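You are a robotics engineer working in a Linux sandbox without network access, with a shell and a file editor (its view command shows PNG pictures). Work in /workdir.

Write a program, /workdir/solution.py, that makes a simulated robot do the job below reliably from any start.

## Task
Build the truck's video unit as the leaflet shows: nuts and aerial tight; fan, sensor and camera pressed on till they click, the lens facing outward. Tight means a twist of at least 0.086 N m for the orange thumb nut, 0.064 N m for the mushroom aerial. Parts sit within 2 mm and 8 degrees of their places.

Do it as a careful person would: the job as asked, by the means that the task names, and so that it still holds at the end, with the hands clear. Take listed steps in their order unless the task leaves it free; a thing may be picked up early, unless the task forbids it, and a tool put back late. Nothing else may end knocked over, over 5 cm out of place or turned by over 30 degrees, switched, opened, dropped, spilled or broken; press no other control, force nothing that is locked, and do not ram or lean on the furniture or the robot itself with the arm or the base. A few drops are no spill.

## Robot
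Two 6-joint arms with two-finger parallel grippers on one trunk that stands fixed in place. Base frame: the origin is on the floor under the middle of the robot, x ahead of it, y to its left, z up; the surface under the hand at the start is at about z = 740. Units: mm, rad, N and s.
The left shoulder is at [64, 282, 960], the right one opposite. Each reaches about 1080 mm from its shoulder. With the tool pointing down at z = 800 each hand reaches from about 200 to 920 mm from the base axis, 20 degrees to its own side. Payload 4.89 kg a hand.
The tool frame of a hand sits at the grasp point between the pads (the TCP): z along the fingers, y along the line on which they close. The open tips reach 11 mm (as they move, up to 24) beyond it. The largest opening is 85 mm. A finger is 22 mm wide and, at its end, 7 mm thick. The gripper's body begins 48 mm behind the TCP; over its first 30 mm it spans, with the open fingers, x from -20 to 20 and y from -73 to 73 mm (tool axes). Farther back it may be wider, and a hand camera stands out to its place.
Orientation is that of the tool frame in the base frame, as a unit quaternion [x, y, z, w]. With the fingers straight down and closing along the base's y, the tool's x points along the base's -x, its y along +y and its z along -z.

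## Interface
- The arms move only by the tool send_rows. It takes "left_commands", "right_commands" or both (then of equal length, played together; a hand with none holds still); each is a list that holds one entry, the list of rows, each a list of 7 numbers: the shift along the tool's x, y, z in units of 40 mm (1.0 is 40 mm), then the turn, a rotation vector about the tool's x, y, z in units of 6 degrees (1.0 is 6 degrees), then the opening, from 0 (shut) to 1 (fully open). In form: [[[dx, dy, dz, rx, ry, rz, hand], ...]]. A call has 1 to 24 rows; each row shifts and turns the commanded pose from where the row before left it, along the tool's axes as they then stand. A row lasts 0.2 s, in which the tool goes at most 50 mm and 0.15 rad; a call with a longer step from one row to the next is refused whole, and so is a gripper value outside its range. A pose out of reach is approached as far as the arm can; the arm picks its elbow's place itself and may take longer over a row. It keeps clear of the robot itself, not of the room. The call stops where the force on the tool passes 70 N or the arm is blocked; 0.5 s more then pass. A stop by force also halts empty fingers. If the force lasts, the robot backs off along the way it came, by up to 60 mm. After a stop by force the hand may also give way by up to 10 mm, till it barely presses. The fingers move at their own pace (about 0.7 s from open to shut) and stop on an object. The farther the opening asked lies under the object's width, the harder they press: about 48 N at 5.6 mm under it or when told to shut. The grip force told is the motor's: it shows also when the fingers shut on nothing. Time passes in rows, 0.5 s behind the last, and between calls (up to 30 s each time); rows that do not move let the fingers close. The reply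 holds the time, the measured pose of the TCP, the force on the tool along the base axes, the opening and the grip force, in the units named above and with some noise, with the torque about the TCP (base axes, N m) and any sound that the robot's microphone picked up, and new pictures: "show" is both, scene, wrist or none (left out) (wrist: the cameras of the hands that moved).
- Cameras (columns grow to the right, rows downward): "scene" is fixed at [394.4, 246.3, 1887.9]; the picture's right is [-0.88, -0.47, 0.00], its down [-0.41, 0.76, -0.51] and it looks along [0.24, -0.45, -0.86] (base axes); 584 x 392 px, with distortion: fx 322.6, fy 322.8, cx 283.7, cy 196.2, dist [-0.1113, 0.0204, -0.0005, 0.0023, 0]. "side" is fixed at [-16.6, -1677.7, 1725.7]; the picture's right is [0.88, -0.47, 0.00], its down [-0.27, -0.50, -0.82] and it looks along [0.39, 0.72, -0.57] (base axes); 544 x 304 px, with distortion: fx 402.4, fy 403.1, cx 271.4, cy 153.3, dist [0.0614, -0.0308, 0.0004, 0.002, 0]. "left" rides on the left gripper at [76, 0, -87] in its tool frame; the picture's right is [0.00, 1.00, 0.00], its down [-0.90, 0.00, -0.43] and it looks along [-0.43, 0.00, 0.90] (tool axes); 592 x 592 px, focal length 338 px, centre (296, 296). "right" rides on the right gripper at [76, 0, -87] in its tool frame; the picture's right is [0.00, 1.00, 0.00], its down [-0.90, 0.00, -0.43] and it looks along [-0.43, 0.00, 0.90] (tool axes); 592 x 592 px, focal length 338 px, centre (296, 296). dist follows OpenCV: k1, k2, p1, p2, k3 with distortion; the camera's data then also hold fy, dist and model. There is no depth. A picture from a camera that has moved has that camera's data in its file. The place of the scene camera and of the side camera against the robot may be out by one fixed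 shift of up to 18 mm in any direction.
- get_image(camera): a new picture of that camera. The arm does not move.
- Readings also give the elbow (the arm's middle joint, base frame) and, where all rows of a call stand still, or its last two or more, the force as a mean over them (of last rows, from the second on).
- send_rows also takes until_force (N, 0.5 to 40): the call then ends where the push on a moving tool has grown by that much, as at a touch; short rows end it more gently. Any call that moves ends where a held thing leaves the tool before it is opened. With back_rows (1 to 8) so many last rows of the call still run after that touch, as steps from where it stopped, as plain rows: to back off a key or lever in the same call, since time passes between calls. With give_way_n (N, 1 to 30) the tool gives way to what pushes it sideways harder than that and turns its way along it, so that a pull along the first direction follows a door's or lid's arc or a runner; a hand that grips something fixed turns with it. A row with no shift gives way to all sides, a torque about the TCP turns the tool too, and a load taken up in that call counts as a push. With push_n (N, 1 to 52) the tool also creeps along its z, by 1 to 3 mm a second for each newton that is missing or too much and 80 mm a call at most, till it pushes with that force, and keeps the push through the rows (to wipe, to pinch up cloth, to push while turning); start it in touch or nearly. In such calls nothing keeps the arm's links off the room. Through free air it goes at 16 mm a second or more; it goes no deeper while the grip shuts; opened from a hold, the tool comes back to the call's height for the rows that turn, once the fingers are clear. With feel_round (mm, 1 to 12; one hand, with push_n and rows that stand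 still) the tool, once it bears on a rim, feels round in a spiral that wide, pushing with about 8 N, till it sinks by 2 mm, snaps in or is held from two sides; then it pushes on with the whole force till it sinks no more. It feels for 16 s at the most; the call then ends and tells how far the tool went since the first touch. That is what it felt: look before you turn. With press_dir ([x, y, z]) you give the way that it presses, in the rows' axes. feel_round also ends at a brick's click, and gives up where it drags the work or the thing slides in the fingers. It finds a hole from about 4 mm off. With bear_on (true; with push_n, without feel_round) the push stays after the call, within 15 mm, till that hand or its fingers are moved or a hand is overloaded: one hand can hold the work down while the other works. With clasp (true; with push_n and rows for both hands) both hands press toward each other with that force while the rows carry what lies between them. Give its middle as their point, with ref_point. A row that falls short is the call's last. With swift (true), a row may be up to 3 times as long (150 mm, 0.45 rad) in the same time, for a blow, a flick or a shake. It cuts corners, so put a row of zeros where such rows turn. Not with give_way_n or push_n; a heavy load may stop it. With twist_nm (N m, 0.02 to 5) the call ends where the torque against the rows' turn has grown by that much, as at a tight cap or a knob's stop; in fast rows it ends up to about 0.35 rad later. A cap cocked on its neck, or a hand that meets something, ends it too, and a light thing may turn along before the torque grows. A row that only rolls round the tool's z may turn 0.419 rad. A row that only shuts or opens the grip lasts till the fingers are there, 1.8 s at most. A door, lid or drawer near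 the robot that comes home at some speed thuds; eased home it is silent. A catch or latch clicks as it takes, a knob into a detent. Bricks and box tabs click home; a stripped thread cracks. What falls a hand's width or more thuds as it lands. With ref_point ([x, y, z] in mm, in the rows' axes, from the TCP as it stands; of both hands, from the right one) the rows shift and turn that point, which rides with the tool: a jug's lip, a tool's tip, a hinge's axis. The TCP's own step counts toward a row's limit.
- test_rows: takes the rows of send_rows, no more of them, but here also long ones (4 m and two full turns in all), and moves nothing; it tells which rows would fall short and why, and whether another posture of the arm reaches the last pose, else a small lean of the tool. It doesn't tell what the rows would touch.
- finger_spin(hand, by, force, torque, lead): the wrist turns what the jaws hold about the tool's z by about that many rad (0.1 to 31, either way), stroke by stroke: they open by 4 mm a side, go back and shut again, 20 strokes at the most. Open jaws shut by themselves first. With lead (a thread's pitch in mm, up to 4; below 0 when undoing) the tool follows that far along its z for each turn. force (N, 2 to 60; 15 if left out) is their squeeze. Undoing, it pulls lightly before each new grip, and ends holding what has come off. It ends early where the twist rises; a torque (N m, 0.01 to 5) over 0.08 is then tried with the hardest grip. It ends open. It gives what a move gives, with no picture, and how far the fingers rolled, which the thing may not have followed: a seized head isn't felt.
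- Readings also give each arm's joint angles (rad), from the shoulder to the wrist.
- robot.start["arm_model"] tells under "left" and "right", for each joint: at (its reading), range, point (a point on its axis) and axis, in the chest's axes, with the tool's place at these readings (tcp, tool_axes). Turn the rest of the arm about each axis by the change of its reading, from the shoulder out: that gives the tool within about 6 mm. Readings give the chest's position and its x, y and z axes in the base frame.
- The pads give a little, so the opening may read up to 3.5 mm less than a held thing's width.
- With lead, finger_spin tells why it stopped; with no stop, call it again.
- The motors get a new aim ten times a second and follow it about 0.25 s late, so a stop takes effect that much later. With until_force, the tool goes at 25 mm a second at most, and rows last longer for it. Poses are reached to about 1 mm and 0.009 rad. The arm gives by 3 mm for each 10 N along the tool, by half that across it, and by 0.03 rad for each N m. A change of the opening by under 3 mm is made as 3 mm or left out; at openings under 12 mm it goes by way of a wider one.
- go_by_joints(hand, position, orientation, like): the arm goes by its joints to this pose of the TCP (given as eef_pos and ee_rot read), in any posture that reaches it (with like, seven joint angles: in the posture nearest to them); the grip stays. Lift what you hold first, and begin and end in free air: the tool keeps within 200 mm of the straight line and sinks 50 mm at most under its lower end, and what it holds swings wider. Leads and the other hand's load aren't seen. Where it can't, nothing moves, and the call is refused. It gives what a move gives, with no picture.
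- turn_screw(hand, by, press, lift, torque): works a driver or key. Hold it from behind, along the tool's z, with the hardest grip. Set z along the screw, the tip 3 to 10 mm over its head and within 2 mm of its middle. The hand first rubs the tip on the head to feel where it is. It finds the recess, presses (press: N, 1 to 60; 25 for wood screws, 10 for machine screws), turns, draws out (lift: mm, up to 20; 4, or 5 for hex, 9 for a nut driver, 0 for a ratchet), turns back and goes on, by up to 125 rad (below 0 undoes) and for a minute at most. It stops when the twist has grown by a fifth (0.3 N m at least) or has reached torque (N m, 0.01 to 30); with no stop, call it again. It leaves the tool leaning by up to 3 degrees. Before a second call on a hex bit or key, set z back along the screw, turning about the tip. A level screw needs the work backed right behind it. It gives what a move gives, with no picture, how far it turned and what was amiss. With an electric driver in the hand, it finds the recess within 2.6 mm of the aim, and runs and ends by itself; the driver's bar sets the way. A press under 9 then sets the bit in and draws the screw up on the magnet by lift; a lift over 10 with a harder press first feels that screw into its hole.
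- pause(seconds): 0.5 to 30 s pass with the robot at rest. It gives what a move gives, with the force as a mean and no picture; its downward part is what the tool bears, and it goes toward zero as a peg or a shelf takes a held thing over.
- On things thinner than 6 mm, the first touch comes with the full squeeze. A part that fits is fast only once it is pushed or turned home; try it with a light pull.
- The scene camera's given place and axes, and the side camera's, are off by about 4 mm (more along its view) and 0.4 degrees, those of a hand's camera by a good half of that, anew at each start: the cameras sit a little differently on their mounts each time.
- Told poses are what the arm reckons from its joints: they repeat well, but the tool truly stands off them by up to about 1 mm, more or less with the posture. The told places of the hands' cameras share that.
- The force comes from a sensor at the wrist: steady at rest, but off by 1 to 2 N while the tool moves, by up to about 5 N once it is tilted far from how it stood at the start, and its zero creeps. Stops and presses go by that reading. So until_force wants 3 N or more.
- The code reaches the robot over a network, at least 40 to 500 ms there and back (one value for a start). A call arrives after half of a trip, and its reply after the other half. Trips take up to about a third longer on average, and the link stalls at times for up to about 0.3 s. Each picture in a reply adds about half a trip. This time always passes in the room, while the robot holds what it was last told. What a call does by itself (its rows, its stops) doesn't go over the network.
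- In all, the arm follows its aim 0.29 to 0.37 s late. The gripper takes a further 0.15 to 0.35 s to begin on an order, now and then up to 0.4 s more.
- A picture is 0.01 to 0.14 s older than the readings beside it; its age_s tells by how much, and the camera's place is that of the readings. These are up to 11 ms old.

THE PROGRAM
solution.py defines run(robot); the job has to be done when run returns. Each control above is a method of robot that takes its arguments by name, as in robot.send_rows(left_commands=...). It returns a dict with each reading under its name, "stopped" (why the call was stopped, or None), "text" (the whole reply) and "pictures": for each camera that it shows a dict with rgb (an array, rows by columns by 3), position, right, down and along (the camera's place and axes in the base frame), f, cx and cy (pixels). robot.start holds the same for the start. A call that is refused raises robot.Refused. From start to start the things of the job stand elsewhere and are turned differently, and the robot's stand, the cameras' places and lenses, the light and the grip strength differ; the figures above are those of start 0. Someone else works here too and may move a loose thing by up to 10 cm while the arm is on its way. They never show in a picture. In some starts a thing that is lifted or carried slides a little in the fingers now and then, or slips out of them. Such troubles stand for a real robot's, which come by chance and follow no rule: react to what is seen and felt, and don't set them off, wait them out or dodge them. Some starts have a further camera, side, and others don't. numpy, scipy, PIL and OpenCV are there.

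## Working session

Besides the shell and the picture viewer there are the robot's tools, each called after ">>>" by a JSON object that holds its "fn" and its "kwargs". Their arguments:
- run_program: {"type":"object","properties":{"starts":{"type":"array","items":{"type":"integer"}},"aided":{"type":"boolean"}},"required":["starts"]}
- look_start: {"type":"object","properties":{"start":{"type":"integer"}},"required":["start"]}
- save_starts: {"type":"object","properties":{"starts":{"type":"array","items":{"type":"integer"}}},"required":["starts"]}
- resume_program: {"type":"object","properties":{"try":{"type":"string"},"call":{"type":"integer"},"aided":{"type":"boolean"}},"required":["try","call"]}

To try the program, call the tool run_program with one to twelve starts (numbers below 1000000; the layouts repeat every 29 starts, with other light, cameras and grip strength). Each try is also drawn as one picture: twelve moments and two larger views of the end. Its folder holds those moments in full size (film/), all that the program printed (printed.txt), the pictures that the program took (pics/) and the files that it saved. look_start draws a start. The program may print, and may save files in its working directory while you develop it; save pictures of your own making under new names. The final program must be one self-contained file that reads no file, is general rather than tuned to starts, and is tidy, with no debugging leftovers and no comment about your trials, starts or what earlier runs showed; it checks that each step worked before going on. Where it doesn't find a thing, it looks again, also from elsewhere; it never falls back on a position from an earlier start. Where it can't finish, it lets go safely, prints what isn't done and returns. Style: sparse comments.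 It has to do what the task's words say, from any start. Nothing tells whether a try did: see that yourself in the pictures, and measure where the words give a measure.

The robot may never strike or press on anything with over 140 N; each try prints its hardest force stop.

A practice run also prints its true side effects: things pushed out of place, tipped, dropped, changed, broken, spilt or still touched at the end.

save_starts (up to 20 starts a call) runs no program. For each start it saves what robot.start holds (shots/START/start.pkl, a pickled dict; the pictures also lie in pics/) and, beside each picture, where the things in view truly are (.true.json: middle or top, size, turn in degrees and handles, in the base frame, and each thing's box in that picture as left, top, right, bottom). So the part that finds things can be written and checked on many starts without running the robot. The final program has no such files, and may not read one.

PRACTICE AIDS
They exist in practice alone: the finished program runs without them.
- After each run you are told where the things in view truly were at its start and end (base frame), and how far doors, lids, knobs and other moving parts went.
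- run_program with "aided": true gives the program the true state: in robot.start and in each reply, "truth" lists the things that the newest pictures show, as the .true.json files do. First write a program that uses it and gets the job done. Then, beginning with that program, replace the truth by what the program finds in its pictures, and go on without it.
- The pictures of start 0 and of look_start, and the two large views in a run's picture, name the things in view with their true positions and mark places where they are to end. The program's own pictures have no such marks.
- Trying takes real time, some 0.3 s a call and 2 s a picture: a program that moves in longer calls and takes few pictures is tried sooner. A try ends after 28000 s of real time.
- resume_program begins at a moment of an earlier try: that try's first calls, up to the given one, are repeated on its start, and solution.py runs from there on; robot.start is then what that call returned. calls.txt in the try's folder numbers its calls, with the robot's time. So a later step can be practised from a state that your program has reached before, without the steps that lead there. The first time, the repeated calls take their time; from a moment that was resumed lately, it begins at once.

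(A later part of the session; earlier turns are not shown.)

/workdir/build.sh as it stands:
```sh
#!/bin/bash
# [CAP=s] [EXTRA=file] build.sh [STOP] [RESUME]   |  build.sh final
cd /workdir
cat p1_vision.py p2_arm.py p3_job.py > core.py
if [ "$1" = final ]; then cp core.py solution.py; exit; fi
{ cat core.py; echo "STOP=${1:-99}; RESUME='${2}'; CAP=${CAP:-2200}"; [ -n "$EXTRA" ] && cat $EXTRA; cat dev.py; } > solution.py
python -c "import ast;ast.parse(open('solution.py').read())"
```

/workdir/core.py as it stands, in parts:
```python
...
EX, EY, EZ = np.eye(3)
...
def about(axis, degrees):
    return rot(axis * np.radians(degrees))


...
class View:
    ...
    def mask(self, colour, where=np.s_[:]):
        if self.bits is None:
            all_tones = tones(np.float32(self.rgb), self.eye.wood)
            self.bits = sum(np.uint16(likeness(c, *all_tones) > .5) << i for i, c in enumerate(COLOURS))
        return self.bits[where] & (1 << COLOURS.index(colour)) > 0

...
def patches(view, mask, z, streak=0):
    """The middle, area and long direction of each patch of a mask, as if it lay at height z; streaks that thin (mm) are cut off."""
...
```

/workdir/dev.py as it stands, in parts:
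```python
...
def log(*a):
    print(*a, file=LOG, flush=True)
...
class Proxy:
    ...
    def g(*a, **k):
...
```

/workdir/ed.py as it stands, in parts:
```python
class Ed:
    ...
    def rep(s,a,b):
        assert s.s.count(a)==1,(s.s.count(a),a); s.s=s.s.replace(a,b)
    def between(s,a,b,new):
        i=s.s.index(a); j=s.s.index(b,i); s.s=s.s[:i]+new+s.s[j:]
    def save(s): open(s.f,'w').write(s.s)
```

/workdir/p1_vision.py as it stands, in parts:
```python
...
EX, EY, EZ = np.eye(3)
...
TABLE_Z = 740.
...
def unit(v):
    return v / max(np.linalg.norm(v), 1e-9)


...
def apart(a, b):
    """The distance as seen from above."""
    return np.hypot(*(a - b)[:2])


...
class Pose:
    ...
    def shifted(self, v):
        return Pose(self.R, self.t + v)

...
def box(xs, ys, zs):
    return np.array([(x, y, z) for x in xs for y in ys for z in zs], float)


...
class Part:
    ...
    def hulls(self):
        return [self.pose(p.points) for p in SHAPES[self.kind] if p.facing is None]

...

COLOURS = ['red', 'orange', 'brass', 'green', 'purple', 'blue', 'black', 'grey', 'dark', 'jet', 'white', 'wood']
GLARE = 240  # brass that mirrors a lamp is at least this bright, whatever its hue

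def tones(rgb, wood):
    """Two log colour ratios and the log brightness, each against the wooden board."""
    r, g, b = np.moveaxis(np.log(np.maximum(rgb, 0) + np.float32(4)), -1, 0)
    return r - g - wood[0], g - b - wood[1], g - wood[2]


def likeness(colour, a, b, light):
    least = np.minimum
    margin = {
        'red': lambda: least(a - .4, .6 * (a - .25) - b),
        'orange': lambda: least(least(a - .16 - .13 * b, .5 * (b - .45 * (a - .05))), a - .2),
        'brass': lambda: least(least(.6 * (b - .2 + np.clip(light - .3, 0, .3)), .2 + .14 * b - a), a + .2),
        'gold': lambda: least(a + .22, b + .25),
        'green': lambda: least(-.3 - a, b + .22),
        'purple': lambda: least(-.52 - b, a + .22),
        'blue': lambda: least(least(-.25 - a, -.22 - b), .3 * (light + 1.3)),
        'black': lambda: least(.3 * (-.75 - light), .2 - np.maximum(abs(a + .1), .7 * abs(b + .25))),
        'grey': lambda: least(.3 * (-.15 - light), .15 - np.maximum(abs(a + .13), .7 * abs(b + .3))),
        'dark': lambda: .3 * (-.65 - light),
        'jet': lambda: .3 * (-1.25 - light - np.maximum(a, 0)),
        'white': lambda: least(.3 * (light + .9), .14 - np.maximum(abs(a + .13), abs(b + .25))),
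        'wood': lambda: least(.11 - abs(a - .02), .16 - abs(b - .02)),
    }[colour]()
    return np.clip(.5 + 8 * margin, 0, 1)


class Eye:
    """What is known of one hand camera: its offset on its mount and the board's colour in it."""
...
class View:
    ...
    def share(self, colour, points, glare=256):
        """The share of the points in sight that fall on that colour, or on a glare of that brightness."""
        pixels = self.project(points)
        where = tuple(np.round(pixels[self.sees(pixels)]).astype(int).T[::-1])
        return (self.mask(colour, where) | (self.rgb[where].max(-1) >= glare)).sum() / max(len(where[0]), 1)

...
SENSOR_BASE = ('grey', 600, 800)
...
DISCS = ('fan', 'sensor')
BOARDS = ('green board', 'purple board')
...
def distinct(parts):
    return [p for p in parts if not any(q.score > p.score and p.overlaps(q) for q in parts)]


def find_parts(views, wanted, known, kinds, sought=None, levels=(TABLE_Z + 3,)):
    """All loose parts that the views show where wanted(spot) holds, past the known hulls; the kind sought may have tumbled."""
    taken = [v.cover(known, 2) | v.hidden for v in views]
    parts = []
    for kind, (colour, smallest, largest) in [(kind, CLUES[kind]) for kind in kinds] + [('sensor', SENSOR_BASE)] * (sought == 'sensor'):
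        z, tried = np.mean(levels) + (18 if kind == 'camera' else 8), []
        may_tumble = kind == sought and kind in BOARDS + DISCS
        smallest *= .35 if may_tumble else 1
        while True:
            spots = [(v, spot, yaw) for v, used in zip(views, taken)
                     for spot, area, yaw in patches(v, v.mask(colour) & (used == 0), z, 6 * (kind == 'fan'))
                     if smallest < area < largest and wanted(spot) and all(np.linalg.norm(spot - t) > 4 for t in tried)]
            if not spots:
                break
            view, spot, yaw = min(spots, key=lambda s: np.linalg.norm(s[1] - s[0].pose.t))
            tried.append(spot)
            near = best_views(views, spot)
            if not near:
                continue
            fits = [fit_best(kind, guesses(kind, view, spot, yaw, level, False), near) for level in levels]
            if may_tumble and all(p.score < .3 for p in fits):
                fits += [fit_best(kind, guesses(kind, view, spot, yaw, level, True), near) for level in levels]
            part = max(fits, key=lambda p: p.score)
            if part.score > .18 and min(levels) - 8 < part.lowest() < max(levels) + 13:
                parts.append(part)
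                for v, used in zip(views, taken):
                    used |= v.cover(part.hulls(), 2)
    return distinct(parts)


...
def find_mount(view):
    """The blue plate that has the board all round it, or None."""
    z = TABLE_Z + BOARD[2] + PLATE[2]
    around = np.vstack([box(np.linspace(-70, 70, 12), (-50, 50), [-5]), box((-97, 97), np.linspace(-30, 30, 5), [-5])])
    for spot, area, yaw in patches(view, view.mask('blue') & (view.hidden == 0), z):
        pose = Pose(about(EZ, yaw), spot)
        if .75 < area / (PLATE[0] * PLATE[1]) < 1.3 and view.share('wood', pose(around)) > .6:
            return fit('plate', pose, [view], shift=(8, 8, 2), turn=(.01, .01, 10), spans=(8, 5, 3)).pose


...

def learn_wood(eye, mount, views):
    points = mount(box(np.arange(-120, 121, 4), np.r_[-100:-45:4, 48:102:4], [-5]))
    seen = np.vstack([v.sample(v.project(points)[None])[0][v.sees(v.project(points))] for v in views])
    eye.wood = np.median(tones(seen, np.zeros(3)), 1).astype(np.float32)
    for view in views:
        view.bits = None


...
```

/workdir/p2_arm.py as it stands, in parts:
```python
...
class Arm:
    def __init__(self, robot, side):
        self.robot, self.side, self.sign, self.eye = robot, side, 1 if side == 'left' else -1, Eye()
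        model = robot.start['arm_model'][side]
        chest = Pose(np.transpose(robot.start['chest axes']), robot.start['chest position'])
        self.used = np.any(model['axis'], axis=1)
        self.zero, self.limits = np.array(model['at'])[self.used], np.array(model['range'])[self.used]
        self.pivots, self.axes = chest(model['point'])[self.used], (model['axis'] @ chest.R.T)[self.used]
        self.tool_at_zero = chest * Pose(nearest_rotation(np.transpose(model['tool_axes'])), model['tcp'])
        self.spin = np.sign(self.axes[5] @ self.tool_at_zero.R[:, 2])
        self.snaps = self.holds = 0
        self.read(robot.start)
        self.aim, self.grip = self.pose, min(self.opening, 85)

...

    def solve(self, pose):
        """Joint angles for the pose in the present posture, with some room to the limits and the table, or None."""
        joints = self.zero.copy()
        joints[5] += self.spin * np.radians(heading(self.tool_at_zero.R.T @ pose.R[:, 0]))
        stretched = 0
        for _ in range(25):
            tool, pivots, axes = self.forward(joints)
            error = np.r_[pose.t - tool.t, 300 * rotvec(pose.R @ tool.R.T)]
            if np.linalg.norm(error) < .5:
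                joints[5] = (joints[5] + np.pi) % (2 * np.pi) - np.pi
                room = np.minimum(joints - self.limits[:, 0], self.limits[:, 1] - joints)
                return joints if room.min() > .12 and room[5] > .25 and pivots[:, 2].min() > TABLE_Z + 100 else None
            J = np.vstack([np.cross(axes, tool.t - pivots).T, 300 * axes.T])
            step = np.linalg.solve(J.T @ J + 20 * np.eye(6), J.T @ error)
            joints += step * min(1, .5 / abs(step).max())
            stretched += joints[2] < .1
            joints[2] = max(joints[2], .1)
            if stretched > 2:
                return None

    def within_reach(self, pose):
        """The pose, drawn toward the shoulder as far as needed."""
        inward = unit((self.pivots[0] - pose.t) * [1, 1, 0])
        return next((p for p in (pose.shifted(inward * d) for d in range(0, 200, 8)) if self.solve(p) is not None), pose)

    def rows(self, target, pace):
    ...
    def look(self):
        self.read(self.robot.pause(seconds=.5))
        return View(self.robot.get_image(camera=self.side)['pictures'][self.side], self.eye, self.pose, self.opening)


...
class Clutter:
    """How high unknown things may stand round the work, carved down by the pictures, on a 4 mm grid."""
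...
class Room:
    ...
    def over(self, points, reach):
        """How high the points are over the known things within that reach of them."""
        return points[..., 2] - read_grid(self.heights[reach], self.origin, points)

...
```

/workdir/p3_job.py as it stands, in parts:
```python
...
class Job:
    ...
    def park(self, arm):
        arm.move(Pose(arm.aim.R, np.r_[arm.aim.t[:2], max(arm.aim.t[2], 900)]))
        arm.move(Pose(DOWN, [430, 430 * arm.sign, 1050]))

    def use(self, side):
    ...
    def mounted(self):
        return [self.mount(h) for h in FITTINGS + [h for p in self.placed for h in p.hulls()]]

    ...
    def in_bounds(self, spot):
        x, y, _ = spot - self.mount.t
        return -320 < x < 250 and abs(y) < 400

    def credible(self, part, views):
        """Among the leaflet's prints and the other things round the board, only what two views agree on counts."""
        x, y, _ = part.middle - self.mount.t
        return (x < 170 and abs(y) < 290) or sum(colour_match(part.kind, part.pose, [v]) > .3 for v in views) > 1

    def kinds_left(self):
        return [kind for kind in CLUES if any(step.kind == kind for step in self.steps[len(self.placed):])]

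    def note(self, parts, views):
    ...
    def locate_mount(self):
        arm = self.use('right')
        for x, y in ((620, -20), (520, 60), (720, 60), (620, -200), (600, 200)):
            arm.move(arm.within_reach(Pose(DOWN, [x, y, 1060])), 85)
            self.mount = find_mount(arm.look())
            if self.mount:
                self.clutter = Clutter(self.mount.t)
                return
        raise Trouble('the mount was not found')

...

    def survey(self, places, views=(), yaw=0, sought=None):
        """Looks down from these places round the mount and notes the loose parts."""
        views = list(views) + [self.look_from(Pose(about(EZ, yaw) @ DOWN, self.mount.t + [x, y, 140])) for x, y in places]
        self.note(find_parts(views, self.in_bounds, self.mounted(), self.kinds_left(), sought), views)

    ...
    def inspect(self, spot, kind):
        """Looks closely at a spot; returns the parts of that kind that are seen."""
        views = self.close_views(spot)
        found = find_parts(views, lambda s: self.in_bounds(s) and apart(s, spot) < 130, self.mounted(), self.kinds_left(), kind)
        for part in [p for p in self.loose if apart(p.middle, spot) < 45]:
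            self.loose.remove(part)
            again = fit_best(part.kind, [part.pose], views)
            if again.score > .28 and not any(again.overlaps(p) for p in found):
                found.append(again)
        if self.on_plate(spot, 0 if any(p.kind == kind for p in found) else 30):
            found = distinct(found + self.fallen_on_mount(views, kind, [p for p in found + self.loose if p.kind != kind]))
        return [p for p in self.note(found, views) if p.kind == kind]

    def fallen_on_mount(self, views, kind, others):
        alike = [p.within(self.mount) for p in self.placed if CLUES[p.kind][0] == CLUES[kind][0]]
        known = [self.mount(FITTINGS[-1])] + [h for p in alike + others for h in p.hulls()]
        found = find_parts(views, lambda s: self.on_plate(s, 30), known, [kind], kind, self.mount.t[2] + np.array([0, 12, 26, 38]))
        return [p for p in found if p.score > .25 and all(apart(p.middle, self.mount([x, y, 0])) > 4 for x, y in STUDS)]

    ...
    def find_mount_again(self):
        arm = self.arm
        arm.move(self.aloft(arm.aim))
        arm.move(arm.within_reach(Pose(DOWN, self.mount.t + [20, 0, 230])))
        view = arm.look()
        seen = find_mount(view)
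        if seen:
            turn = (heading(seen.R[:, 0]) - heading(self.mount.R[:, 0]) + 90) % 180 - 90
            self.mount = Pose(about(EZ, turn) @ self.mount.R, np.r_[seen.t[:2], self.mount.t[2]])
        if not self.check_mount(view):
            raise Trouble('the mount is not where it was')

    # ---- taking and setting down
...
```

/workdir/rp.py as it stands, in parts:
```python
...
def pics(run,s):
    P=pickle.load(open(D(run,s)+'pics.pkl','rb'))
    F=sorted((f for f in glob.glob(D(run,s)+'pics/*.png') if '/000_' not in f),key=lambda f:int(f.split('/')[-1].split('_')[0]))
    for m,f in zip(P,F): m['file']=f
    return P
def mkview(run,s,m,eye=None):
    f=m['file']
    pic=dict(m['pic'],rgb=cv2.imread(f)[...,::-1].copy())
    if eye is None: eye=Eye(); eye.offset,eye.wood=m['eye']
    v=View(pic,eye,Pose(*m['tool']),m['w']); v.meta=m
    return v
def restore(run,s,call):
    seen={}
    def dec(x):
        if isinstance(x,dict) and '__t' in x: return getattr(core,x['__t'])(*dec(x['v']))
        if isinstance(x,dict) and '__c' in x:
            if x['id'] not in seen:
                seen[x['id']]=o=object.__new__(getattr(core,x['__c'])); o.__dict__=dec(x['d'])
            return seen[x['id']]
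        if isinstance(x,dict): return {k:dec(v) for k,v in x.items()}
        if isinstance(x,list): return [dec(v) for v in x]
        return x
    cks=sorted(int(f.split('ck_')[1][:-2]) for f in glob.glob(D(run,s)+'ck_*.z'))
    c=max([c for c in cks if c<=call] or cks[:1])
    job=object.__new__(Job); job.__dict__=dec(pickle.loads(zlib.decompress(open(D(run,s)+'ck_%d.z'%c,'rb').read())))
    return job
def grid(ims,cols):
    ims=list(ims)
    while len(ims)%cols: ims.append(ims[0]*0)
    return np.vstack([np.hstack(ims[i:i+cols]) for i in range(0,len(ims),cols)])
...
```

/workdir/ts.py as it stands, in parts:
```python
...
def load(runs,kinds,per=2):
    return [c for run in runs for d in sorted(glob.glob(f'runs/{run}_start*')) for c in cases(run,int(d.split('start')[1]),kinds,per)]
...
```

```bash
cd /workdir && cat ed.py && cat > e1.py <<'E'
from ed import *
v=Ed('p1_vision.py')
v.rep('''def find_parts(views, wanted, known, kinds, sought=None, levels=(TABLE_Z + 3,)):
    """All loose parts that the views show where wanted(spot) holds, past the known hulls; the kind sought may have tumbled."""
''','''def find_parts(views, wanted, known, kinds, fallen=False, levels=(TABLE_Z + 3,)):
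    """All loose parts that the views show where wanted(spot) holds, past the known hulls; fallen ones may lie any way up."""
''')
v.rep("[('sensor', SENSOR_BASE)] * (sought == 'sensor'):","[('sensor', SENSOR_BASE)] * (fallen and 'sensor' in kinds):")
v.rep("may_tumble = kind == sought and kind in BOARDS + DISCS","may_tumble = fallen and kind in BOARDS + DISCS")
v.rep("if part.score > .18 and min(levels)","if part.score > (.22 if may_tumble else .18) and min(levels)")
v.rep('''def learn_wood(eye, mount, views):
''','''def guess_wood(eye, view):
    """Guesses the board's colour from the greys that fill most of a wide view."""
    ratios = np.transpose(tones(np.float32(view.rgb[view.hidden == 0][::7]), np.zeros(3))[:2])
    grey = np.median(ratios, 0)
    for reach in (.2, .12, .08, .06):
        grey = np.median(ratios[np.linalg.norm(ratios - grey, axis=1) < reach], 0)
    eye.wood[:2] = grey + [.16, .29]


def learn_wood(eye, mount, views):
''')
v.save()
a=Ed('p2_arm.py')
a.rep("        self.snaps = self.holds = 0\n","        self.snaps = self.holds = self.midline = 0\n")
a.rep('''with some room to the limits and the table, or None."""''','''with some room to the limits and the surroundings, or None."""''')
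a.rep("and pivots[:, 2].min() > TABLE_Z + 100 else None","and self.wrist_clear(pivots[3:]) else None")
a.rep('''    def solve(self, pose):
''','''    def wrist_clear(self, pivots):
        """Whether the wrist keeps off the table, the things at both ends of the board, and the wall beyond them."""
        aside = pivots[:, 1] - self.midline
        return (pivots[:, 2] > TABLE_Z + 103 + 35 * (abs(aside) > 220)).all() and aside.max() < 465

    def solve(self, pose):
''')
a.rep('''        """The pose, drawn toward the shoulder as far as needed."""
        inward = unit((self.pivots[0] - pose.t) * [1, 1, 0])
        return next((p for p in (pose.shifted(inward * d) for d in range(0, 200, 8)) if self.solve(p) is not None), pose)
''','''        """The pose, drawn toward the shoulder or the middle of the table as far as needed."""
        ways = unit((self.pivots[0] - pose.t) * [1, 1, 0]), -EY * self.sign
        return next((p for p in (pose.shifted(way * d) for d in range(0, 200, 8) for way in ways) if self.solve(p) is not None), pose)
''')
a.save()
j=Ed('p3_job.py')
j.rep("[430, 430 * arm.sign, 1050]","[430, 420 * arm.sign, 1050]")
j.rep('''    def credible(self, part, views):
        """Among the leaflet's prints and the other things round the board, only what two views agree on counts."""
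        x, y, _ = part.middle - self.mount.t
        return (x < 170 and abs(y) < 290) or sum(''','''    def in_the_open(self, spot, width=290):
        x, y, _ = spot - self.mount.t
        return x < 170 and abs(y) < width

    def credible(self, part, views):
        """Among the leaflet's prints and the other things round the board, only what two views agree on counts."""
        return self.in_the_open(part.middle) or sum(''')
j.rep('''            self.mount = find_mount(arm.look())
            if self.mount:
                self.clutter = Clutter(self.mount.t)
                return
''','''            view = arm.look()
            guess_wood(arm.eye, view)
            self.mount = find_mount(view)
            if self.mount:
                self.clutter = Clutter(self.mount.t)
                self.arms['left'].midline = self.arms['right'].midline = self.mount.t[1]
                return
''')
j.rep('''    def survey(self, places, views=(), yaw=0, sought=None):
''','''    def spot_parts(self, views, wanted, sought):
        """The parts that the views show; if the kind sought isn't plainly among them, it may have fallen over."""
        found = find_parts(views, wanted, self.mounted(), self.kinds_left())
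        plain = [p for p in found if p.score > .3]
        if sought in BOARDS + DISCS and not any(p.kind == sought for p in plain):
            known = self.mounted() + [h for p in plain for h in p.hulls()]
            found += find_parts(views, lambda s: wanted(s) and self.in_the_open(s, 265), known, [sought], True)
        return distinct(found)

    def survey(self, places, views=(), yaw=0, sought=None):
''')
j.rep("self.note(find_parts(views, self.in_bounds, self.mounted(), self.kinds_left(), sought), views)","self.note(self.spot_parts(views, self.in_bounds, sought), views)")
j.rep("found = find_parts(views, lambda s: self.in_bounds(s) and apart(s, spot) < 130, self.mounted(), self.kinds_left(), kind)","found = self.spot_parts(views, lambda s: self.in_bounds(s) and apart(s, spot) < 130, kind)")
j.rep("known, [kind], kind, self.mount.t[2]","known, [kind], True, self.mount.t[2]")
j.save()
E
python e1.py && ./build.sh 99 && sed -i "s/^    job=object.__new__(Job); job.__dict__=dec(pickle.loads(zlib.decompress(open(D(run,s)+'ck_%d.z'%c,'rb').read())))/&\n    for a in job.arms.values(): a.__dict__.setdefault('midline',job.mount.t[1])/" rp.py && cat > m5.py <<'E'
# find_mount on the first pictures of all logged runs
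from rp import *
n=bad=0; seen=set()
for d in sorted(glob.glob('runs/0[12]*_start*')):
    run,s=d[5:8],int(d.split('start')[1])
    try: P=pics(run,s)
    except Exception: continue
    if not P or 'eye' not in P[0] or P[0]['n']>10 or s in seen: continue
    seen.add(s); v=mkview(run,s,P[0],Eye()); guess_wood(v.eye,v); M=find_mount(v); n+=1
    ref=next((Pose(*m['mount']) for m in P[6:] if m['mount']),None)
    around = np.vstack([box(np.linspace(-70, 70, 12), (-50, 50), [-5]), box((-97, 97), np.linspace(-30, 30, 5), [-5])])
    sh=v.share('wood',M(around)) if M else 0
    if M is None or ref is None or apart(M.t,ref.t)>6 or sh<.85: print(s,M and M.t,ref and ref.t,v.eye.wood,round(sh,2))
print(n)
E
python m5.py
```

```text
class Ed:
    def __init__(s,f): s.f=f; s.s=open(f).read()
    def rep(s,a,b):
        assert s.s.count(a)==1,(s.s.count(a),a); s.s=s.s.replace(a,b)
    def between(s,a,b,new):
        i=s.s.index(a); j=s.s.index(b,i); s.s=s.s[:i]+new+s.s[j:]
    def save(s): open(s.f,'w').write(s.s)
153 None [665.16  55.31 750.04] [0.25 0.4  4.85] 0
163 [563.84  54.83 751.33] None [0.1  0.32 4.85] 0.97
123
```

```bash
cd /workdir && time python ts.py 026 fan,sensor,green,purple v
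```

```text
green board 0 25 ok 23/23 scores [0.29 0.43 0.49 0.57] extra 0
green board 25 70 ok 2/2 scores [0.45 0.45 0.45 0.46] extra 0
purple board 0 25 ok 22/22 scores [0.3  0.36 0.43 0.55] extra 0
purple board 25 70 ok 2/2 scores [0.39 0.4  0.41 0.42] extra 0
purple board 110 170 ok 1/1 scores [0.53 0.53 0.53 0.53] extra 0
fan 0 25 ok 33/33 scores [0.24 0.43 0.5  0.59] extra 1
fan 25 70 ok 4/5 scores [0.27 0.3  0.35 0.4 ] extra 0
fan 70 110 ok 13/13 scores [0.33 0.37 0.44 0.57] extra 0
fan 110 170 ok 2/2 scores [0.3  0.33 0.37 0.43] extra 0
fan 170 181 ok 10/12 scores [0.26 0.39 0.53 0.65] extra 0
sensor 0 25 ok 29/30 scores [0.24 0.3  0.33 0.45] extra 2
sensor 25 70 ok 1/1 scores [0.38 0.38 0.38 0.38] extra 0
sensor 70 110 ok 9/9 scores [0.37 0.4  0.41 0.48] extra 0
sensor 110 170 ok 1/1 scores [0.29 0.29 0.29 0.29] extra 0
sensor 170 181 ok 5/5 scores [0.26 0.26 0.27 0.3 ] extra 0
BAD sen 158 737 rel[-5 -4 57] tilt 0 -> None  3.7s
BAD fan 161 685 rel[ 14 -53   0] tilt 180 -> None  4.0s
BAD fan 161 709 rel[ 14 -53   0] tilt 180 -> None  6.4s
BAD fan 162 658 rel[ -2 -35  29] tilt 60 -> None  4.3s
real	2m38.098s
user	5m9.481s
sys	0m1.124s
```

```bash
cd /workdir && cp v/a.png v/b.png && cat > m1.py <<'E'
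from rp import *
P=pics('026',153); ims=[]
for m in P[:2]:
    v=mkview('026',153,m,Eye()); guess_wood(v.eye,v); z=751
    around = np.vstack([box(np.linspace(-70, 70, 12), (-50, 50), [-5]), box((-97, 97), np.linspace(-30, 30, 5), [-5])])
    for spot, area, yaw in patches(v, v.mask('blue') & (v.hidden == 0), z):
        if area>1500 and apart(spot,np.array([665,55,0]))<100:
            pose=Pose(about(EZ,yaw),spot); print(m['n'],spot,round(area/(156*64),2),round(yaw),round(v.share('wood',pose(around)),2),v.eye.wood)
    im=v.rgb.copy(); im2=im.copy(); im2[v.mask('blue')]=(0,0,255); im2[v.mask('wood')]=(0,255,0)
    ims+= [cv2.resize(im,(400,400)),cv2.resize(im2,(400,400))]
print(P[-1]['eye'],[m['eye'][1] for m in P if m['side']=='right'][-1])
b=cv2.imread('v/b.png')[...,::-1]
save(np.vstack([grid(ims[:4],4),b]))
E
python m1.py
```

```text
5 [667.67  55.95 751.  ] 0.94 90 0.53 [0.25 0.4  4.85]
9 [666.    52.73 751.  ] 0.96 90 0.0 [0.23 0.6  4.85]
(array([ 0.26, -1.91, -3.86,  0.  , -0.  ,  0.  ]), array([0.21, 0.39, 5.32], dtype=float32)) [0.21 0.39 5.32]
```

View /workdir/v/a.png

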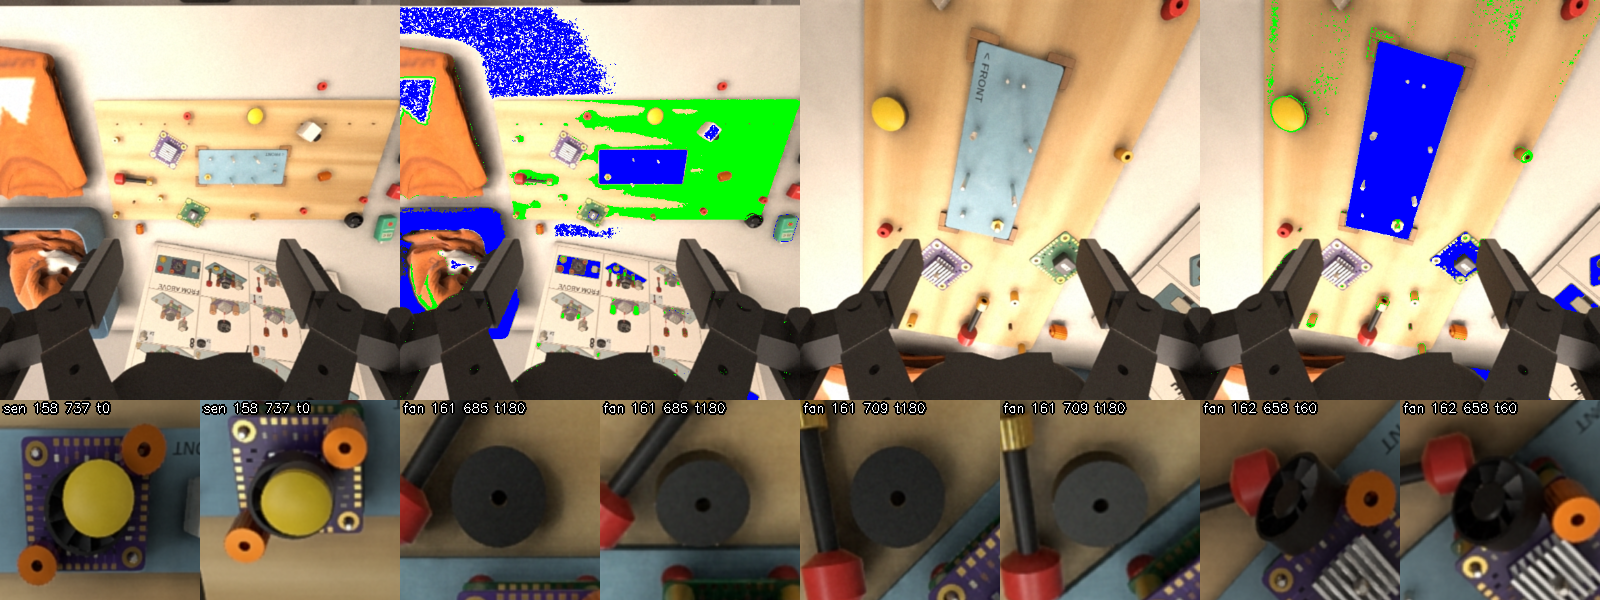

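```bash
cd /workdir && cat > e1.py <<'E'
from ed import *
v=Ed('p1_vision.py')
v.rep("'white', 'wood']","'white', 'wood', 'warm']")
v.rep("""        'wood': lambda: least(.11 - abs(a - .02), .16 - abs(b - .02)),
""","""        'wood': lambda: least(.11 - abs(a - .02), .16 - abs(b - .02)),
        'warm': lambda: least(b + .19, .25 - a),
""")
v.rep("view.share('wood', pose(around)) > .6","view.share('warm', pose(around)) > .6")
v.save()
j=Ed('p3_job.py')
j.rep('''        plain = [p for p in found if p.score > .3]
        if sought in BOARDS + DISCS and not any(p.kind == sought for p in plain):
            known = self.mounted() + [h for p in plain for h in p.hulls()]
''','''        if sought in BOARDS + DISCS and not any(p.kind == sought and p.score > .3 for p in found):
            known = self.mounted() + [h for p in found if p.kind != sought for h in p.hulls()]
''')
j.rep('''        arm = self.use('right')
        for x, y in ((620, -20), (520, 60), (720, 60), (620, -200), (600, 200)):
''','''        for side, (x, y) in product(('right', 'left'), ((620, -20), (520, 60), (720, 60), (620, -200), (600, 200))):
            arm = self.use(side)
''')
j.rep("np.array([0, 12, 26, 38])","np.array([0, 12, 26, 38] + [50] * (kind == 'sensor'))")
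j.save()
E
python e1.py && ./build.sh 99 && sed -i "s/v.share('wood',M(around))/v.share('warm',M(around))/" m5.py && python m5.py && cat > m6.py <<'E'
# camera traits and find_mount on the start pictures in shots/
from rp import *
import sys
from scipy.spatial.transform import Rotation as Ro
rows=[]
for d in sorted(glob.glob('shots/*'),key=lambda d:int(d[6:])):
    S=pickle.load(open(d+'/start.pkl','rb')); s=int(d[6:])
    for side in ('left','right'):
        v=View(S['pictures'][side],Eye(),Pose(Ro.from_quat(S[side+'_ee_rot']).as_matrix(),S[side+'_eef_pos']),85); guess_wood(v.eye,v); M=find_mount(v)
        raw=np.float32(S['pictures'][side]['rgb']); w=v.mask('warm')&(v.hidden==0); g=raw[...,1]
        fing=raw[560:585,260:330]; noise=np.median(abs(g-cv2.medianBlur(g,3))[w])+ (fing[...,1]-cv2.GaussianBlur(fing[...,1],(0,0),2)).std()
        gx=np.hypot(cv2.Sobel(g,cv2.CV_32F,1,0),cv2.Sobel(g,cv2.CV_32F,0,1)); gb=cv2.GaussianBlur(g,(0,0),1.5); gy=np.hypot(cv2.Sobel(gb,cv2.CV_32F,1,0),cv2.Sobel(gb,cv2.CV_32F,0,1))
        top=gy>np.percentile(gy,99); sharp=gx[top].mean()/gy[top].mean()
        rows.append((s,side=='left',*v.eye.wood[:2],np.log(np.median(g[w])+4),(raw[w][:,0]>=254).mean(),noise,sharp,-1 if M is None else M.t[1],0 if M is None else M.t[0]))
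R=np.array(rows); np.save('traits.npy',R); print(len(R)//2,'starts')
names='a b light sat noise sharp'.split()
for i,n in enumerate(names):
    o=np.argsort(R[:,2+i]); f=lambda k:'%d%s:%.2f'%(R[k,0],'RL'[int(R[k,1])],R[k,2+i])
    print(n,'median %.2f'%np.median(R[:,2+i]),'low',*map(f,o[:5]),'high',*map(f,o[-5:]))
print('found',(R[:,8]!=-1).mean(),'wrong',R[(R[:,8]!=-1)&(abs(R[:,8]-55)>15)][:,[0,1,8,9]])
E
python m6.py
```

```text
163 [563.84  54.83 751.33] None [0.1  0.32 4.85] 0.97
123
49 starts
a median 0.19 low 163R:0.10 1L:0.11 1013R:0.12 1002L:0.12 1012L:0.13 high 7R:0.31 27R:0.31 1001R:0.33 20R:0.34 9R:0.40
b median 0.36 low 1007L:0.28 1L:0.29 1006L:0.30 163R:0.31 1013R:0.31 high 1011R:0.46 7R:0.62 1001R:0.68 9R:0.71 20R:0.72
light median 4.93 low 1001R:4.48 26R:4.61 9R:4.65 20R:4.66 27R:4.74 high 8R:5.15 163R:5.16 5L:5.20 28L:5.23 1013L:5.42
sat median 0.00 low 0L:0.00 0R:0.00 1R:0.00 3R:0.00 12L:0.00 high 11L:0.01 7R:0.01 28L:0.01 8R:0.01 1013L:0.56
noise median 2.16 low 1002R:0.61 1013R:0.64 6R:0.64 1006R:0.64 2L:0.69 high 1016L:3.43 25L:5.95 1001R:10.70 1010R:13.58 1007R:15.00
sharp median 1.70 low 6R:1.42 26R:1.43 23L:1.48 1017R:1.48 1011R:1.50 high 1014L:1.97 19R:1.97 1016L:1.99 4L:2.00 1018L:2.01
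found 0.6938775510204082 wrong []
```

>>> {"fn": "save_starts", "kwargs": {"starts": [1019,1020,1021,1022,1023,1024,1025,1026,1027,1028,1029,1030,1031,1032,1033,1034,1035,1036,1037,153]}}

```text
shots/1019: start.pkl, pics/000_scene.true.json, pics/000_right.true.json, pics/000_left.true.json, pics/000_side.true.json
shots/1020: start.pkl, pics/000_scene.true.json, pics/000_right.true.json, pics/000_left.true.json, pics/000_side.true.json
shots/1021: start.pkl, pics/000_scene.true.json, pics/000_right.true.json, pics/000_left.true.json, pics/000_side.true.json
shots/1022: start.pkl, pics/000_scene.true.json, pics/000_right.true.json, pics/000_left.true.json, pics/000_side.true.json
shots/1023: start.pkl, pics/000_scene.true.json, pics/000_right.true.json, pics/000_left.true.json, pics/000_side.true.json
shots/1024: start.pkl, pics/000_scene.true.json, pics/000_right.true.json, pics/000_left.true.json, pics/000_side.true.json
shots/1025: start.pkl, pics/000_scene.true.json, pics/000_right.true.json, pics/000_left.true.json, pics/000_side.true.json
shots/1026: start.pkl, pics/000_scene.true.json, pics/000_right.true.json, pics/000_left.true.json, pics/000_side.true.json
shots/1027: start.pkl, pics/000_scene.true.json, pics/000_right.true.json, pics/000_left.true.json, pics/000_side.true.json
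shots/1028: start.pkl, pics/000_scene.true.json, pics/000_right.true.json, pics/000_left.true.json, pics/000_side.true.json
shots/1029: start.pkl, pics/000_scene.true.json, pics/000_right.true.json, pics/000_left.true.json, pics/000_side.true.json
shots/1030: start.pkl, pics/000_scene.true.json, pics/000_right.true.json, pics/000_left.true.json, pics/000_side.true.json
shots/1031: start.pkl, pics/000_scene.true.json, pics/000_right.true.json, pics/000_left.true.json, pics/000_side.true.json
shots/1032: start.pkl, pics/000_scene.true.json, pics/000_right.true.json, pics/000_left.true.json, pics/000_side.true.json
shots/1033: start.pkl, pics/000_scene.true.json, pics/000_right.true.json, pics/000_left.true.json, pics/000_side.true.json
shots/1034: start.pkl, pics/000_scene.true.json, pics/000_right.true.json, pics/000_left.true.json, pics/000_side.true.json
shots/1035: start.pkl, pics/000_scene.true.json, pics/000_right.true.json, pics/000_left.true.json, pics/000_side.true.json
shots/1036: start.pkl, pics/000_scene.true.json, pics/000_right.true.json, pics/000_left.true.json, pics/000_side.true.json
shots/1037: start.pkl, pics/000_scene.true.json, pics/000_right.true.json, pics/000_left.true.json, pics/000_side.true.json
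shots/153: start.pkl, pics/000_scene.true.json, pics/000_right.true.json, pics/000_left.true.json, pics/000_side.true.json
```

```bash
cd /workdir && cat > e1.py <<'E'
from ed import *
v=Ed('p1_vision.py')
v.between("    grey = np.median(ratios, 0)\n","def learn_wood","""    grey = Eye().wood[:2] - WARMTH
    for reach in (.16, .12, .08, .06):
        grey = np.median(np.vstack([grey, ratios[np.linalg.norm(ratios - grey, axis=1) < reach]]), 0)
    eye.wood[:2] = grey + WARMTH


""")
v.rep("GLARE = 240 ","WARMTH = (.16, .29)  # the wooden board's colour ratios against grey\nGLARE = 240 ")
v.save()
E
python e1.py && ./build.sh 99 && python m5.py && python m6.py
```

```text
163 [563.84  54.83 751.33] None [0.1  0.32 4.85] 0.97
123
69 starts
a median 0.19 low 163R:0.10 1025R:0.11 1L:0.11 1028L:0.11 1013R:0.12 high 1036L:0.27 1009L:0.28 1011R:0.28 27L:0.28 27R:0.31
b median 0.36 low 1007L:0.28 1027R:0.28 1L:0.29 1032R:0.29 1006L:0.30 high 1011L:0.44 12R:0.45 23R:0.45 27R:0.46 1011R:0.46
light median 4.93 low 26R:4.61 1025R:4.64 27R:4.74 1004L:4.74 1007R:4.74 high 7R:5.16 5L:5.20 153R:5.21 28L:5.23 1013L:5.42
sat median 0.00 low 0L:0.00 0R:0.00 1R:0.00 3R:0.00 12L:0.00 high 11L:0.01 28L:0.01 8R:0.01 153R:0.50 1013L:0.56
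noise median 2.22 low 1002R:0.61 1020L:0.62 1013R:0.64 6R:0.64 1006R:0.64 high 25L:5.95 1001R:10.70 1027L:13.12 1010R:13.58 1007R:15.00
sharp median 1.70 low 6R:1.42 26R:1.43 1020L:1.45 23L:1.48 1017R:1.48 high 1014L:1.97 19R:1.97 1016L:1.99 4L:2.00 1018L:2.01
found 0.644927536231884 wrong []
```

>>> {"fn": "save_starts", "kwargs": {"starts": [1038,1039,1040,1041,1042,1043,1044,1045,1046,1047,1048,1049,1050,1051,1052,1053,1054,1055,1056,1057]}}

```text
shots/1038: start.pkl, pics/000_scene.true.json, pics/000_right.true.json, pics/000_left.true.json, pics/000_side.true.json
shots/1039: start.pkl, pics/000_scene.true.json, pics/000_right.true.json, pics/000_left.true.json, pics/000_side.true.json
shots/1040: start.pkl, pics/000_scene.true.json, pics/000_right.true.json, pics/000_left.true.json, pics/000_side.true.json
shots/1041: start.pkl, pics/000_scene.true.json, pics/000_right.true.json, pics/000_left.true.json, pics/000_side.true.json
shots/1042: start.pkl, pics/000_scene.true.json, pics/000_right.true.json, pics/000_left.true.json, pics/000_side.true.json
shots/1043: start.pkl, pics/000_scene.true.json, pics/000_right.true.json, pics/000_left.true.json, pics/000_side.true.json
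shots/1044: start.pkl, pics/000_scene.true.json, pics/000_right.true.json, pics/000_left.true.json, pics/000_side.true.json
shots/1045: start.pkl, pics/000_scene.true.json, pics/000_right.true.json, pics/000_left.true.json, pics/000_side.true.json
shots/1046: start.pkl, pics/000_scene.true.json, pics/000_right.true.json, pics/000_left.true.json, pics/000_side.true.json
shots/1047: start.pkl, pics/000_scene.true.json, pics/000_right.true.json, pics/000_left.true.json, pics/000_side.true.json
shots/1048: start.pkl, pics/000_scene.true.json, pics/000_right.true.json, pics/000_left.true.json, pics/000_side.true.json
shots/1049: start.pkl, pics/000_scene.true.json, pics/000_right.true.json, pics/000_left.true.json, pics/000_side.true.json
shots/1050: start.pkl, pics/000_scene.true.json, pics/000_right.true.json, pics/000_left.true.json, pics/000_side.true.json
shots/1051: start.pkl, pics/000_scene.true.json, pics/000_right.true.json, pics/000_left.true.json, pics/000_side.true.json
shots/1052: start.pkl, pics/000_scene.true.json, pics/000_right.true.json, pics/000_left.true.json, pics/000_side.true.json
shots/1053: start.pkl, pics/000_scene.true.json, pics/000_right.true.json, pics/000_left.true.json, pics/000_side.true.json
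shots/1054: start.pkl, pics/000_scene.true.json, pics/000_right.true.json, pics/000_left.true.json, pics/000_side.true.json
shots/1055: start.pkl, pics/000_scene.true.json, pics/000_right.true.json, pics/000_left.true.json, pics/000_side.true.json
shots/1056: start.pkl, pics/000_scene.true.json, pics/000_right.true.json, pics/000_left.true.json, pics/000_side.true.json
shots/1057: start.pkl, pics/000_scene.true.json, pics/000_right.true.json, pics/000_left.true.json, pics/000_side.true.json
```

>>> {"fn": "save_starts", "kwargs": {"starts": [1058,1059,1060,1061,1062,1063,1064,1065,1066,1067,1068,1069,1070,1071,1072,1073,1074,1075,1076,1077]}}

```text
shots/1058: start.pkl, pics/000_scene.true.json, pics/000_right.true.json, pics/000_left.true.json, pics/000_side.true.json
shots/1059: start.pkl, pics/000_scene.true.json, pics/000_right.true.json, pics/000_left.true.json, pics/000_side.true.json
shots/1060: start.pkl, pics/000_scene.true.json, pics/000_right.true.json, pics/000_left.true.json, pics/000_side.true.json
shots/1061: start.pkl, pics/000_scene.true.json, pics/000_right.true.json, pics/000_left.true.json, pics/000_side.true.json
shots/1062: start.pkl, pics/000_scene.true.json, pics/000_right.true.json, pics/000_left.true.json, pics/000_side.true.json
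shots/1063: start.pkl, pics/000_scene.true.json, pics/000_right.true.json, pics/000_left.true.json, pics/000_side.true.json
shots/1064: start.pkl, pics/000_scene.true.json, pics/000_right.true.json, pics/000_left.true.json, pics/000_side.true.json
shots/1065: start.pkl, pics/000_scene.true.json, pics/000_right.true.json, pics/000_left.true.json, pics/000_side.true.json
shots/1066: start.pkl, pics/000_scene.true.json, pics/000_right.true.json, pics/000_left.true.json, pics/000_side.true.json
shots/1067: start.pkl, pics/000_scene.true.json, pics/000_right.true.json, pics/000_left.true.json, pics/000_side.true.json
shots/1068: start.pkl, pics/000_scene.true.json, pics/000_right.true.json, pics/000_left.true.json, pics/000_side.true.json
shots/1069: start.pkl, pics/000_scene.true.json, pics/000_right.true.json, pics/000_left.true.json, pics/000_side.true.json
shots/1070: start.pkl, pics/000_scene.true.json, pics/000_right.true.json, pics/000_left.true.json, pics/000_side.true.json
shots/1071: start.pkl, pics/000_scene.true.json, pics/000_right.true.json, pics/000_left.true.json, pics/000_side.true.json
shots/1072: start.pkl, pics/000_scene.true.json, pics/000_right.true.json, pics/000_left.true.json, pics/000_side.true.json
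shots/1073: start.pkl, pics/000_scene.true.json, pics/000_right.true.json, pics/000_left.true.json, pics/000_side.true.json
shots/1074: start.pkl, pics/000_scene.true.json, pics/000_right.true.json, pics/000_left.true.json, pics/000_side.true.json
shots/1075: start.pkl, pics/000_scene.true.json, pics/000_right.true.json, pics/000_left.true.json, pics/000_side.true.json
shots/1076: start.pkl, pics/000_scene.true.json, pics/000_right.true.json, pics/000_left.true.json, pics/000_side.true.json
shots/1077: start.pkl, pics/000_scene.true.json, pics/000_right.true.json, pics/000_left.true.json, pics/000_side.true.json
```

>>> {"fn": "save_starts", "kwargs": {"starts": [1078,1079,1080,1081,1082,1083,1084,1085,1086,1087,1088,1089,1090,1091,1092,1093,1094,1095,1096,1097]}}

```text
shots/1078: start.pkl, pics/000_scene.true.json, pics/000_right.true.json, pics/000_left.true.json, pics/000_side.true.json
shots/1079: start.pkl, pics/000_scene.true.json, pics/000_right.true.json, pics/000_left.true.json, pics/000_side.true.json
shots/1080: start.pkl, pics/000_scene.true.json, pics/000_right.true.json, pics/000_left.true.json, pics/000_side.true.json
shots/1081: start.pkl, pics/000_scene.true.json, pics/000_right.true.json, pics/000_left.true.json, pics/000_side.true.json
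shots/1082: start.pkl, pics/000_scene.true.json, pics/000_right.true.json, pics/000_left.true.json, pics/000_side.true.json
shots/1083: start.pkl, pics/000_scene.true.json, pics/000_right.true.json, pics/000_left.true.json, pics/000_side.true.json
shots/1084: start.pkl, pics/000_scene.true.json, pics/000_right.true.json, pics/000_left.true.json, pics/000_side.true.json
shots/1085: start.pkl, pics/000_scene.true.json, pics/000_right.true.json, pics/000_left.true.json, pics/000_side.true.json
shots/1086: start.pkl, pics/000_scene.true.json, pics/000_right.true.json, pics/000_left.true.json, pics/000_side.true.json
shots/1087: start.pkl, pics/000_scene.true.json, pics/000_right.true.json, pics/000_left.true.json, pics/000_side.true.json
shots/1088: start.pkl, pics/000_scene.true.json, pics/000_right.true.json, pics/000_left.true.json, pics/000_side.true.json
shots/1089: start.pkl, pics/000_scene.true.json, pics/000_right.true.json, pics/000_left.true.json, pics/000_side.true.json
shots/1090: start.pkl, pics/000_scene.true.json, pics/000_right.true.json, pics/000_left.true.json, pics/000_side.true.json
shots/1091: start.pkl, pics/000_scene.true.json, pics/000_right.true.json, pics/000_left.true.json, pics/000_side.true.json
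shots/1092: start.pkl, pics/000_scene.true.json, pics/000_right.true.json, pics/000_left.true.json, pics/000_side.true.json
shots/1093: start.pkl, pics/000_scene.true.json, pics/000_right.true.json, pics/000_left.true.json, pics/000_side.true.json
shots/1094: start.pkl, pics/000_scene.true.json, pics/000_right.true.json, pics/000_left.true.json, pics/000_side.true.json
shots/1095: start.pkl, pics/000_scene.true.json, pics/000_right.true.json, pics/000_left.true.json, pics/000_side.true.json
shots/1096: start.pkl, pics/000_scene.true.json, pics/000_right.true.json, pics/000_left.true.json, pics/000_side.true.json
shots/1097: start.pkl, pics/000_scene.true.json, pics/000_right.true.json, pics/000_left.true.json, pics/000_side.true.json
```

>>> {"fn": "save_starts", "kwargs": {"starts": [1098,1099,1100,1101,1102,1103,1104,1105,1106,1107,1108,1109,1110,1111,1112,1113,1114,1115,1116,1117]}}

```text
shots/1098: start.pkl, pics/000_scene.true.json, pics/000_right.true.json, pics/000_left.true.json, pics/000_side.true.json
shots/1099: start.pkl, pics/000_scene.true.json, pics/000_right.true.json, pics/000_left.true.json, pics/000_side.true.json
shots/1100: start.pkl, pics/000_scene.true.json, pics/000_right.true.json, pics/000_left.true.json, pics/000_side.true.json
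shots/1101: start.pkl, pics/000_scene.true.json, pics/000_right.true.json, pics/000_left.true.json, pics/000_side.true.json
shots/1102: start.pkl, pics/000_scene.true.json, pics/000_right.true.json, pics/000_left.true.json, pics/000_side.true.json
shots/1103: start.pkl, pics/000_scene.true.json, pics/000_right.true.json, pics/000_left.true.json, pics/000_side.true.json
shots/1104: start.pkl, pics/000_scene.true.json, pics/000_right.true.json, pics/000_left.true.json, pics/000_side.true.json
shots/1105: start.pkl, pics/000_scene.true.json, pics/000_right.true.json, pics/000_left.true.json, pics/000_side.true.json
shots/1106: start.pkl, pics/000_scene.true.json, pics/000_right.true.json, pics/000_left.true.json, pics/000_side.true.json
shots/1107: start.pkl, pics/000_scene.true.json, pics/000_right.true.json, pics/000_left.true.json, pics/000_side.true.json
shots/1108: start.pkl, pics/000_scene.true.json, pics/000_right.true.json, pics/000_left.true.json, pics/000_side.true.json
shots/1109: start.pkl, pics/000_scene.true.json, pics/000_right.true.json, pics/000_left.true.json, pics/000_side.true.json
shots/1110: start.pkl, pics/000_scene.true.json, pics/000_right.true.json, pics/000_left.true.json, pics/000_side.true.json
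shots/1111: start.pkl, pics/000_scene.true.json, pics/000_right.true.json, pics/000_left.true.json, pics/000_side.true.json
shots/1112: start.pkl, pics/000_scene.true.json, pics/000_right.true.json, pics/000_left.true.json, pics/000_side.true.json
shots/1113: start.pkl, pics/000_scene.true.json, pics/000_right.true.json, pics/000_left.true.json, pics/000_side.true.json
shots/1114: start.pkl, pics/000_scene.true.json, pics/000_right.true.json, pics/000_left.true.json, pics/000_side.true.json
shots/1115: start.pkl, pics/000_scene.true.json, pics/000_right.true.json, pics/000_left.true.json, pics/000_side.true.json
shots/1116: start.pkl, pics/000_scene.true.json, pics/000_right.true.json, pics/000_left.true.json, pics/000_side.true.json
shots/1117: start.pkl, pics/000_scene.true.json, pics/000_right.true.json, pics/000_left.true.json, pics/000_side.true.json
```

>>> {"fn": "save_starts", "kwargs": {"starts": [1118,1119,1120,1121,1122,1123,1124,1125,1126,1127,1128,1129,1130,1131,1132,1133,1134,1135,1136,1137]}}

```text
shots/1118: start.pkl, pics/000_scene.true.json, pics/000_right.true.json, pics/000_left.true.json, pics/000_side.true.json
shots/1119: start.pkl, pics/000_scene.true.json, pics/000_right.true.json, pics/000_left.true.json, pics/000_side.true.json
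shots/1120: start.pkl, pics/000_scene.true.json, pics/000_right.true.json, pics/000_left.true.json, pics/000_side.true.json
shots/1121: start.pkl, pics/000_scene.true.json, pics/000_right.true.json, pics/000_left.true.json, pics/000_side.true.json
shots/1122: start.pkl, pics/000_scene.true.json, pics/000_right.true.json, pics/000_left.true.json, pics/000_side.true.json
shots/1123: start.pkl, pics/000_scene.true.json, pics/000_right.true.json, pics/000_left.true.json, pics/000_side.true.json
shots/1124: start.pkl, pics/000_scene.true.json, pics/000_right.true.json, pics/000_left.true.json, pics/000_side.true.json
shots/1125: start.pkl, pics/000_scene.true.json, pics/000_right.true.json, pics/000_left.true.json, pics/000_side.true.json
shots/1126: start.pkl, pics/000_scene.true.json, pics/000_right.true.json, pics/000_left.true.json, pics/000_side.true.json
shots/1127: start.pkl, pics/000_scene.true.json, pics/000_right.true.json, pics/000_left.true.json, pics/000_side.true.json
shots/1128: start.pkl, pics/000_scene.true.json, pics/000_right.true.json, pics/000_left.true.json, pics/000_side.true.json
shots/1129: start.pkl, pics/000_scene.true.json, pics/000_right.true.json, pics/000_left.true.json, pics/000_side.true.json
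shots/1130: start.pkl, pics/000_scene.true.json, pics/000_right.true.json, pics/000_left.true.json, pics/000_side.true.json
shots/1131: start.pkl, pics/000_scene.true.json, pics/000_right.true.json, pics/000_left.true.json, pics/000_side.true.json
shots/1132: start.pkl, pics/000_scene.true.json, pics/000_right.true.json, pics/000_left.true.json, pics/000_side.true.json
shots/1133: start.pkl, pics/000_scene.true.json, pics/000_right.true.json, pics/000_left.true.json, pics/000_side.true.json
shots/1134: start.pkl, pics/000_scene.true.json, pics/000_right.true.json, pics/000_left.true.json, pics/000_side.true.json
shots/1135: start.pkl, pics/000_scene.true.json, pics/000_right.true.json, pics/000_left.true.json, pics/000_side.true.json
shots/1136: start.pkl, pics/000_scene.true.json, pics/000_right.true.json, pics/000_left.true.json, pics/000_side.true.json
shots/1137: start.pkl, pics/000_scene.true.json, pics/000_right.true.json, pics/000_left.true.json, pics/000_side.true.json
```

>>> {"fn": "save_starts", "kwargs": {"starts": [1138,1139,1140,1141,1142,1143,1144,1145,1146,1147,1148,1149,1150,1151,1152,1153,1154,1155,1156,1157]}}

```text
shots/1138: start.pkl, pics/000_scene.true.json, pics/000_right.true.json, pics/000_left.true.json, pics/000_side.true.json
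shots/1139: start.pkl, pics/000_scene.true.json, pics/000_right.true.json, pics/000_left.true.json, pics/000_side.true.json
shots/1140: start.pkl, pics/000_scene.true.json, pics/000_right.true.json, pics/000_left.true.json, pics/000_side.true.json
shots/1141: start.pkl, pics/000_scene.true.json, pics/000_right.true.json, pics/000_left.true.json, pics/000_side.true.json
shots/1142: start.pkl, pics/000_scene.true.json, pics/000_right.true.json, pics/000_left.true.json, pics/000_side.true.json
shots/1143: start.pkl, pics/000_scene.true.json, pics/000_right.true.json, pics/000_left.true.json, pics/000_side.true.json
shots/1144: start.pkl, pics/000_scene.true.json, pics/000_right.true.json, pics/000_left.true.json, pics/000_side.true.json
shots/1145: start.pkl, pics/000_scene.true.json, pics/000_right.true.json, pics/000_left.true.json, pics/000_side.true.json
shots/1146: start.pkl, pics/000_scene.true.json, pics/000_right.true.json, pics/000_left.true.json, pics/000_side.true.json
shots/1147: start.pkl, pics/000_scene.true.json, pics/000_right.true.json, pics/000_left.true.json, pics/000_side.true.json
shots/1148: start.pkl, pics/000_scene.true.json, pics/000_right.true.json, pics/000_left.true.json, pics/000_side.true.json
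shots/1149: start.pkl, pics/000_scene.true.json, pics/000_right.true.json, pics/000_left.true.json, pics/000_side.true.json
shots/1150: start.pkl, pics/000_scene.true.json, pics/000_right.true.json, pics/000_left.true.json, pics/000_side.true.json
shots/1151: start.pkl, pics/000_scene.true.json, pics/000_right.true.json, pics/000_left.true.json, pics/000_side.true.json
shots/1152: start.pkl, pics/000_scene.true.json, pics/000_right.true.json, pics/000_left.true.json, pics/000_side.true.json
shots/1153: start.pkl, pics/000_scene.true.json, pics/000_right.true.json, pics/000_left.true.json, pics/000_side.true.json
shots/1154: start.pkl, pics/000_scene.true.json, pics/000_right.true.json, pics/000_left.true.json, pics/000_side.true.json
shots/1155: start.pkl, pics/000_scene.true.json, pics/000_right.true.json, pics/000_left.true.json, pics/000_side.true.json
shots/1156: start.pkl, pics/000_scene.true.json, pics/000_right.true.json, pics/000_left.true.json, pics/000_side.true.json
shots/1157: start.pkl, pics/000_scene.true.json, pics/000_right.true.json, pics/000_left.true.json, pics/000_side.true.json
```

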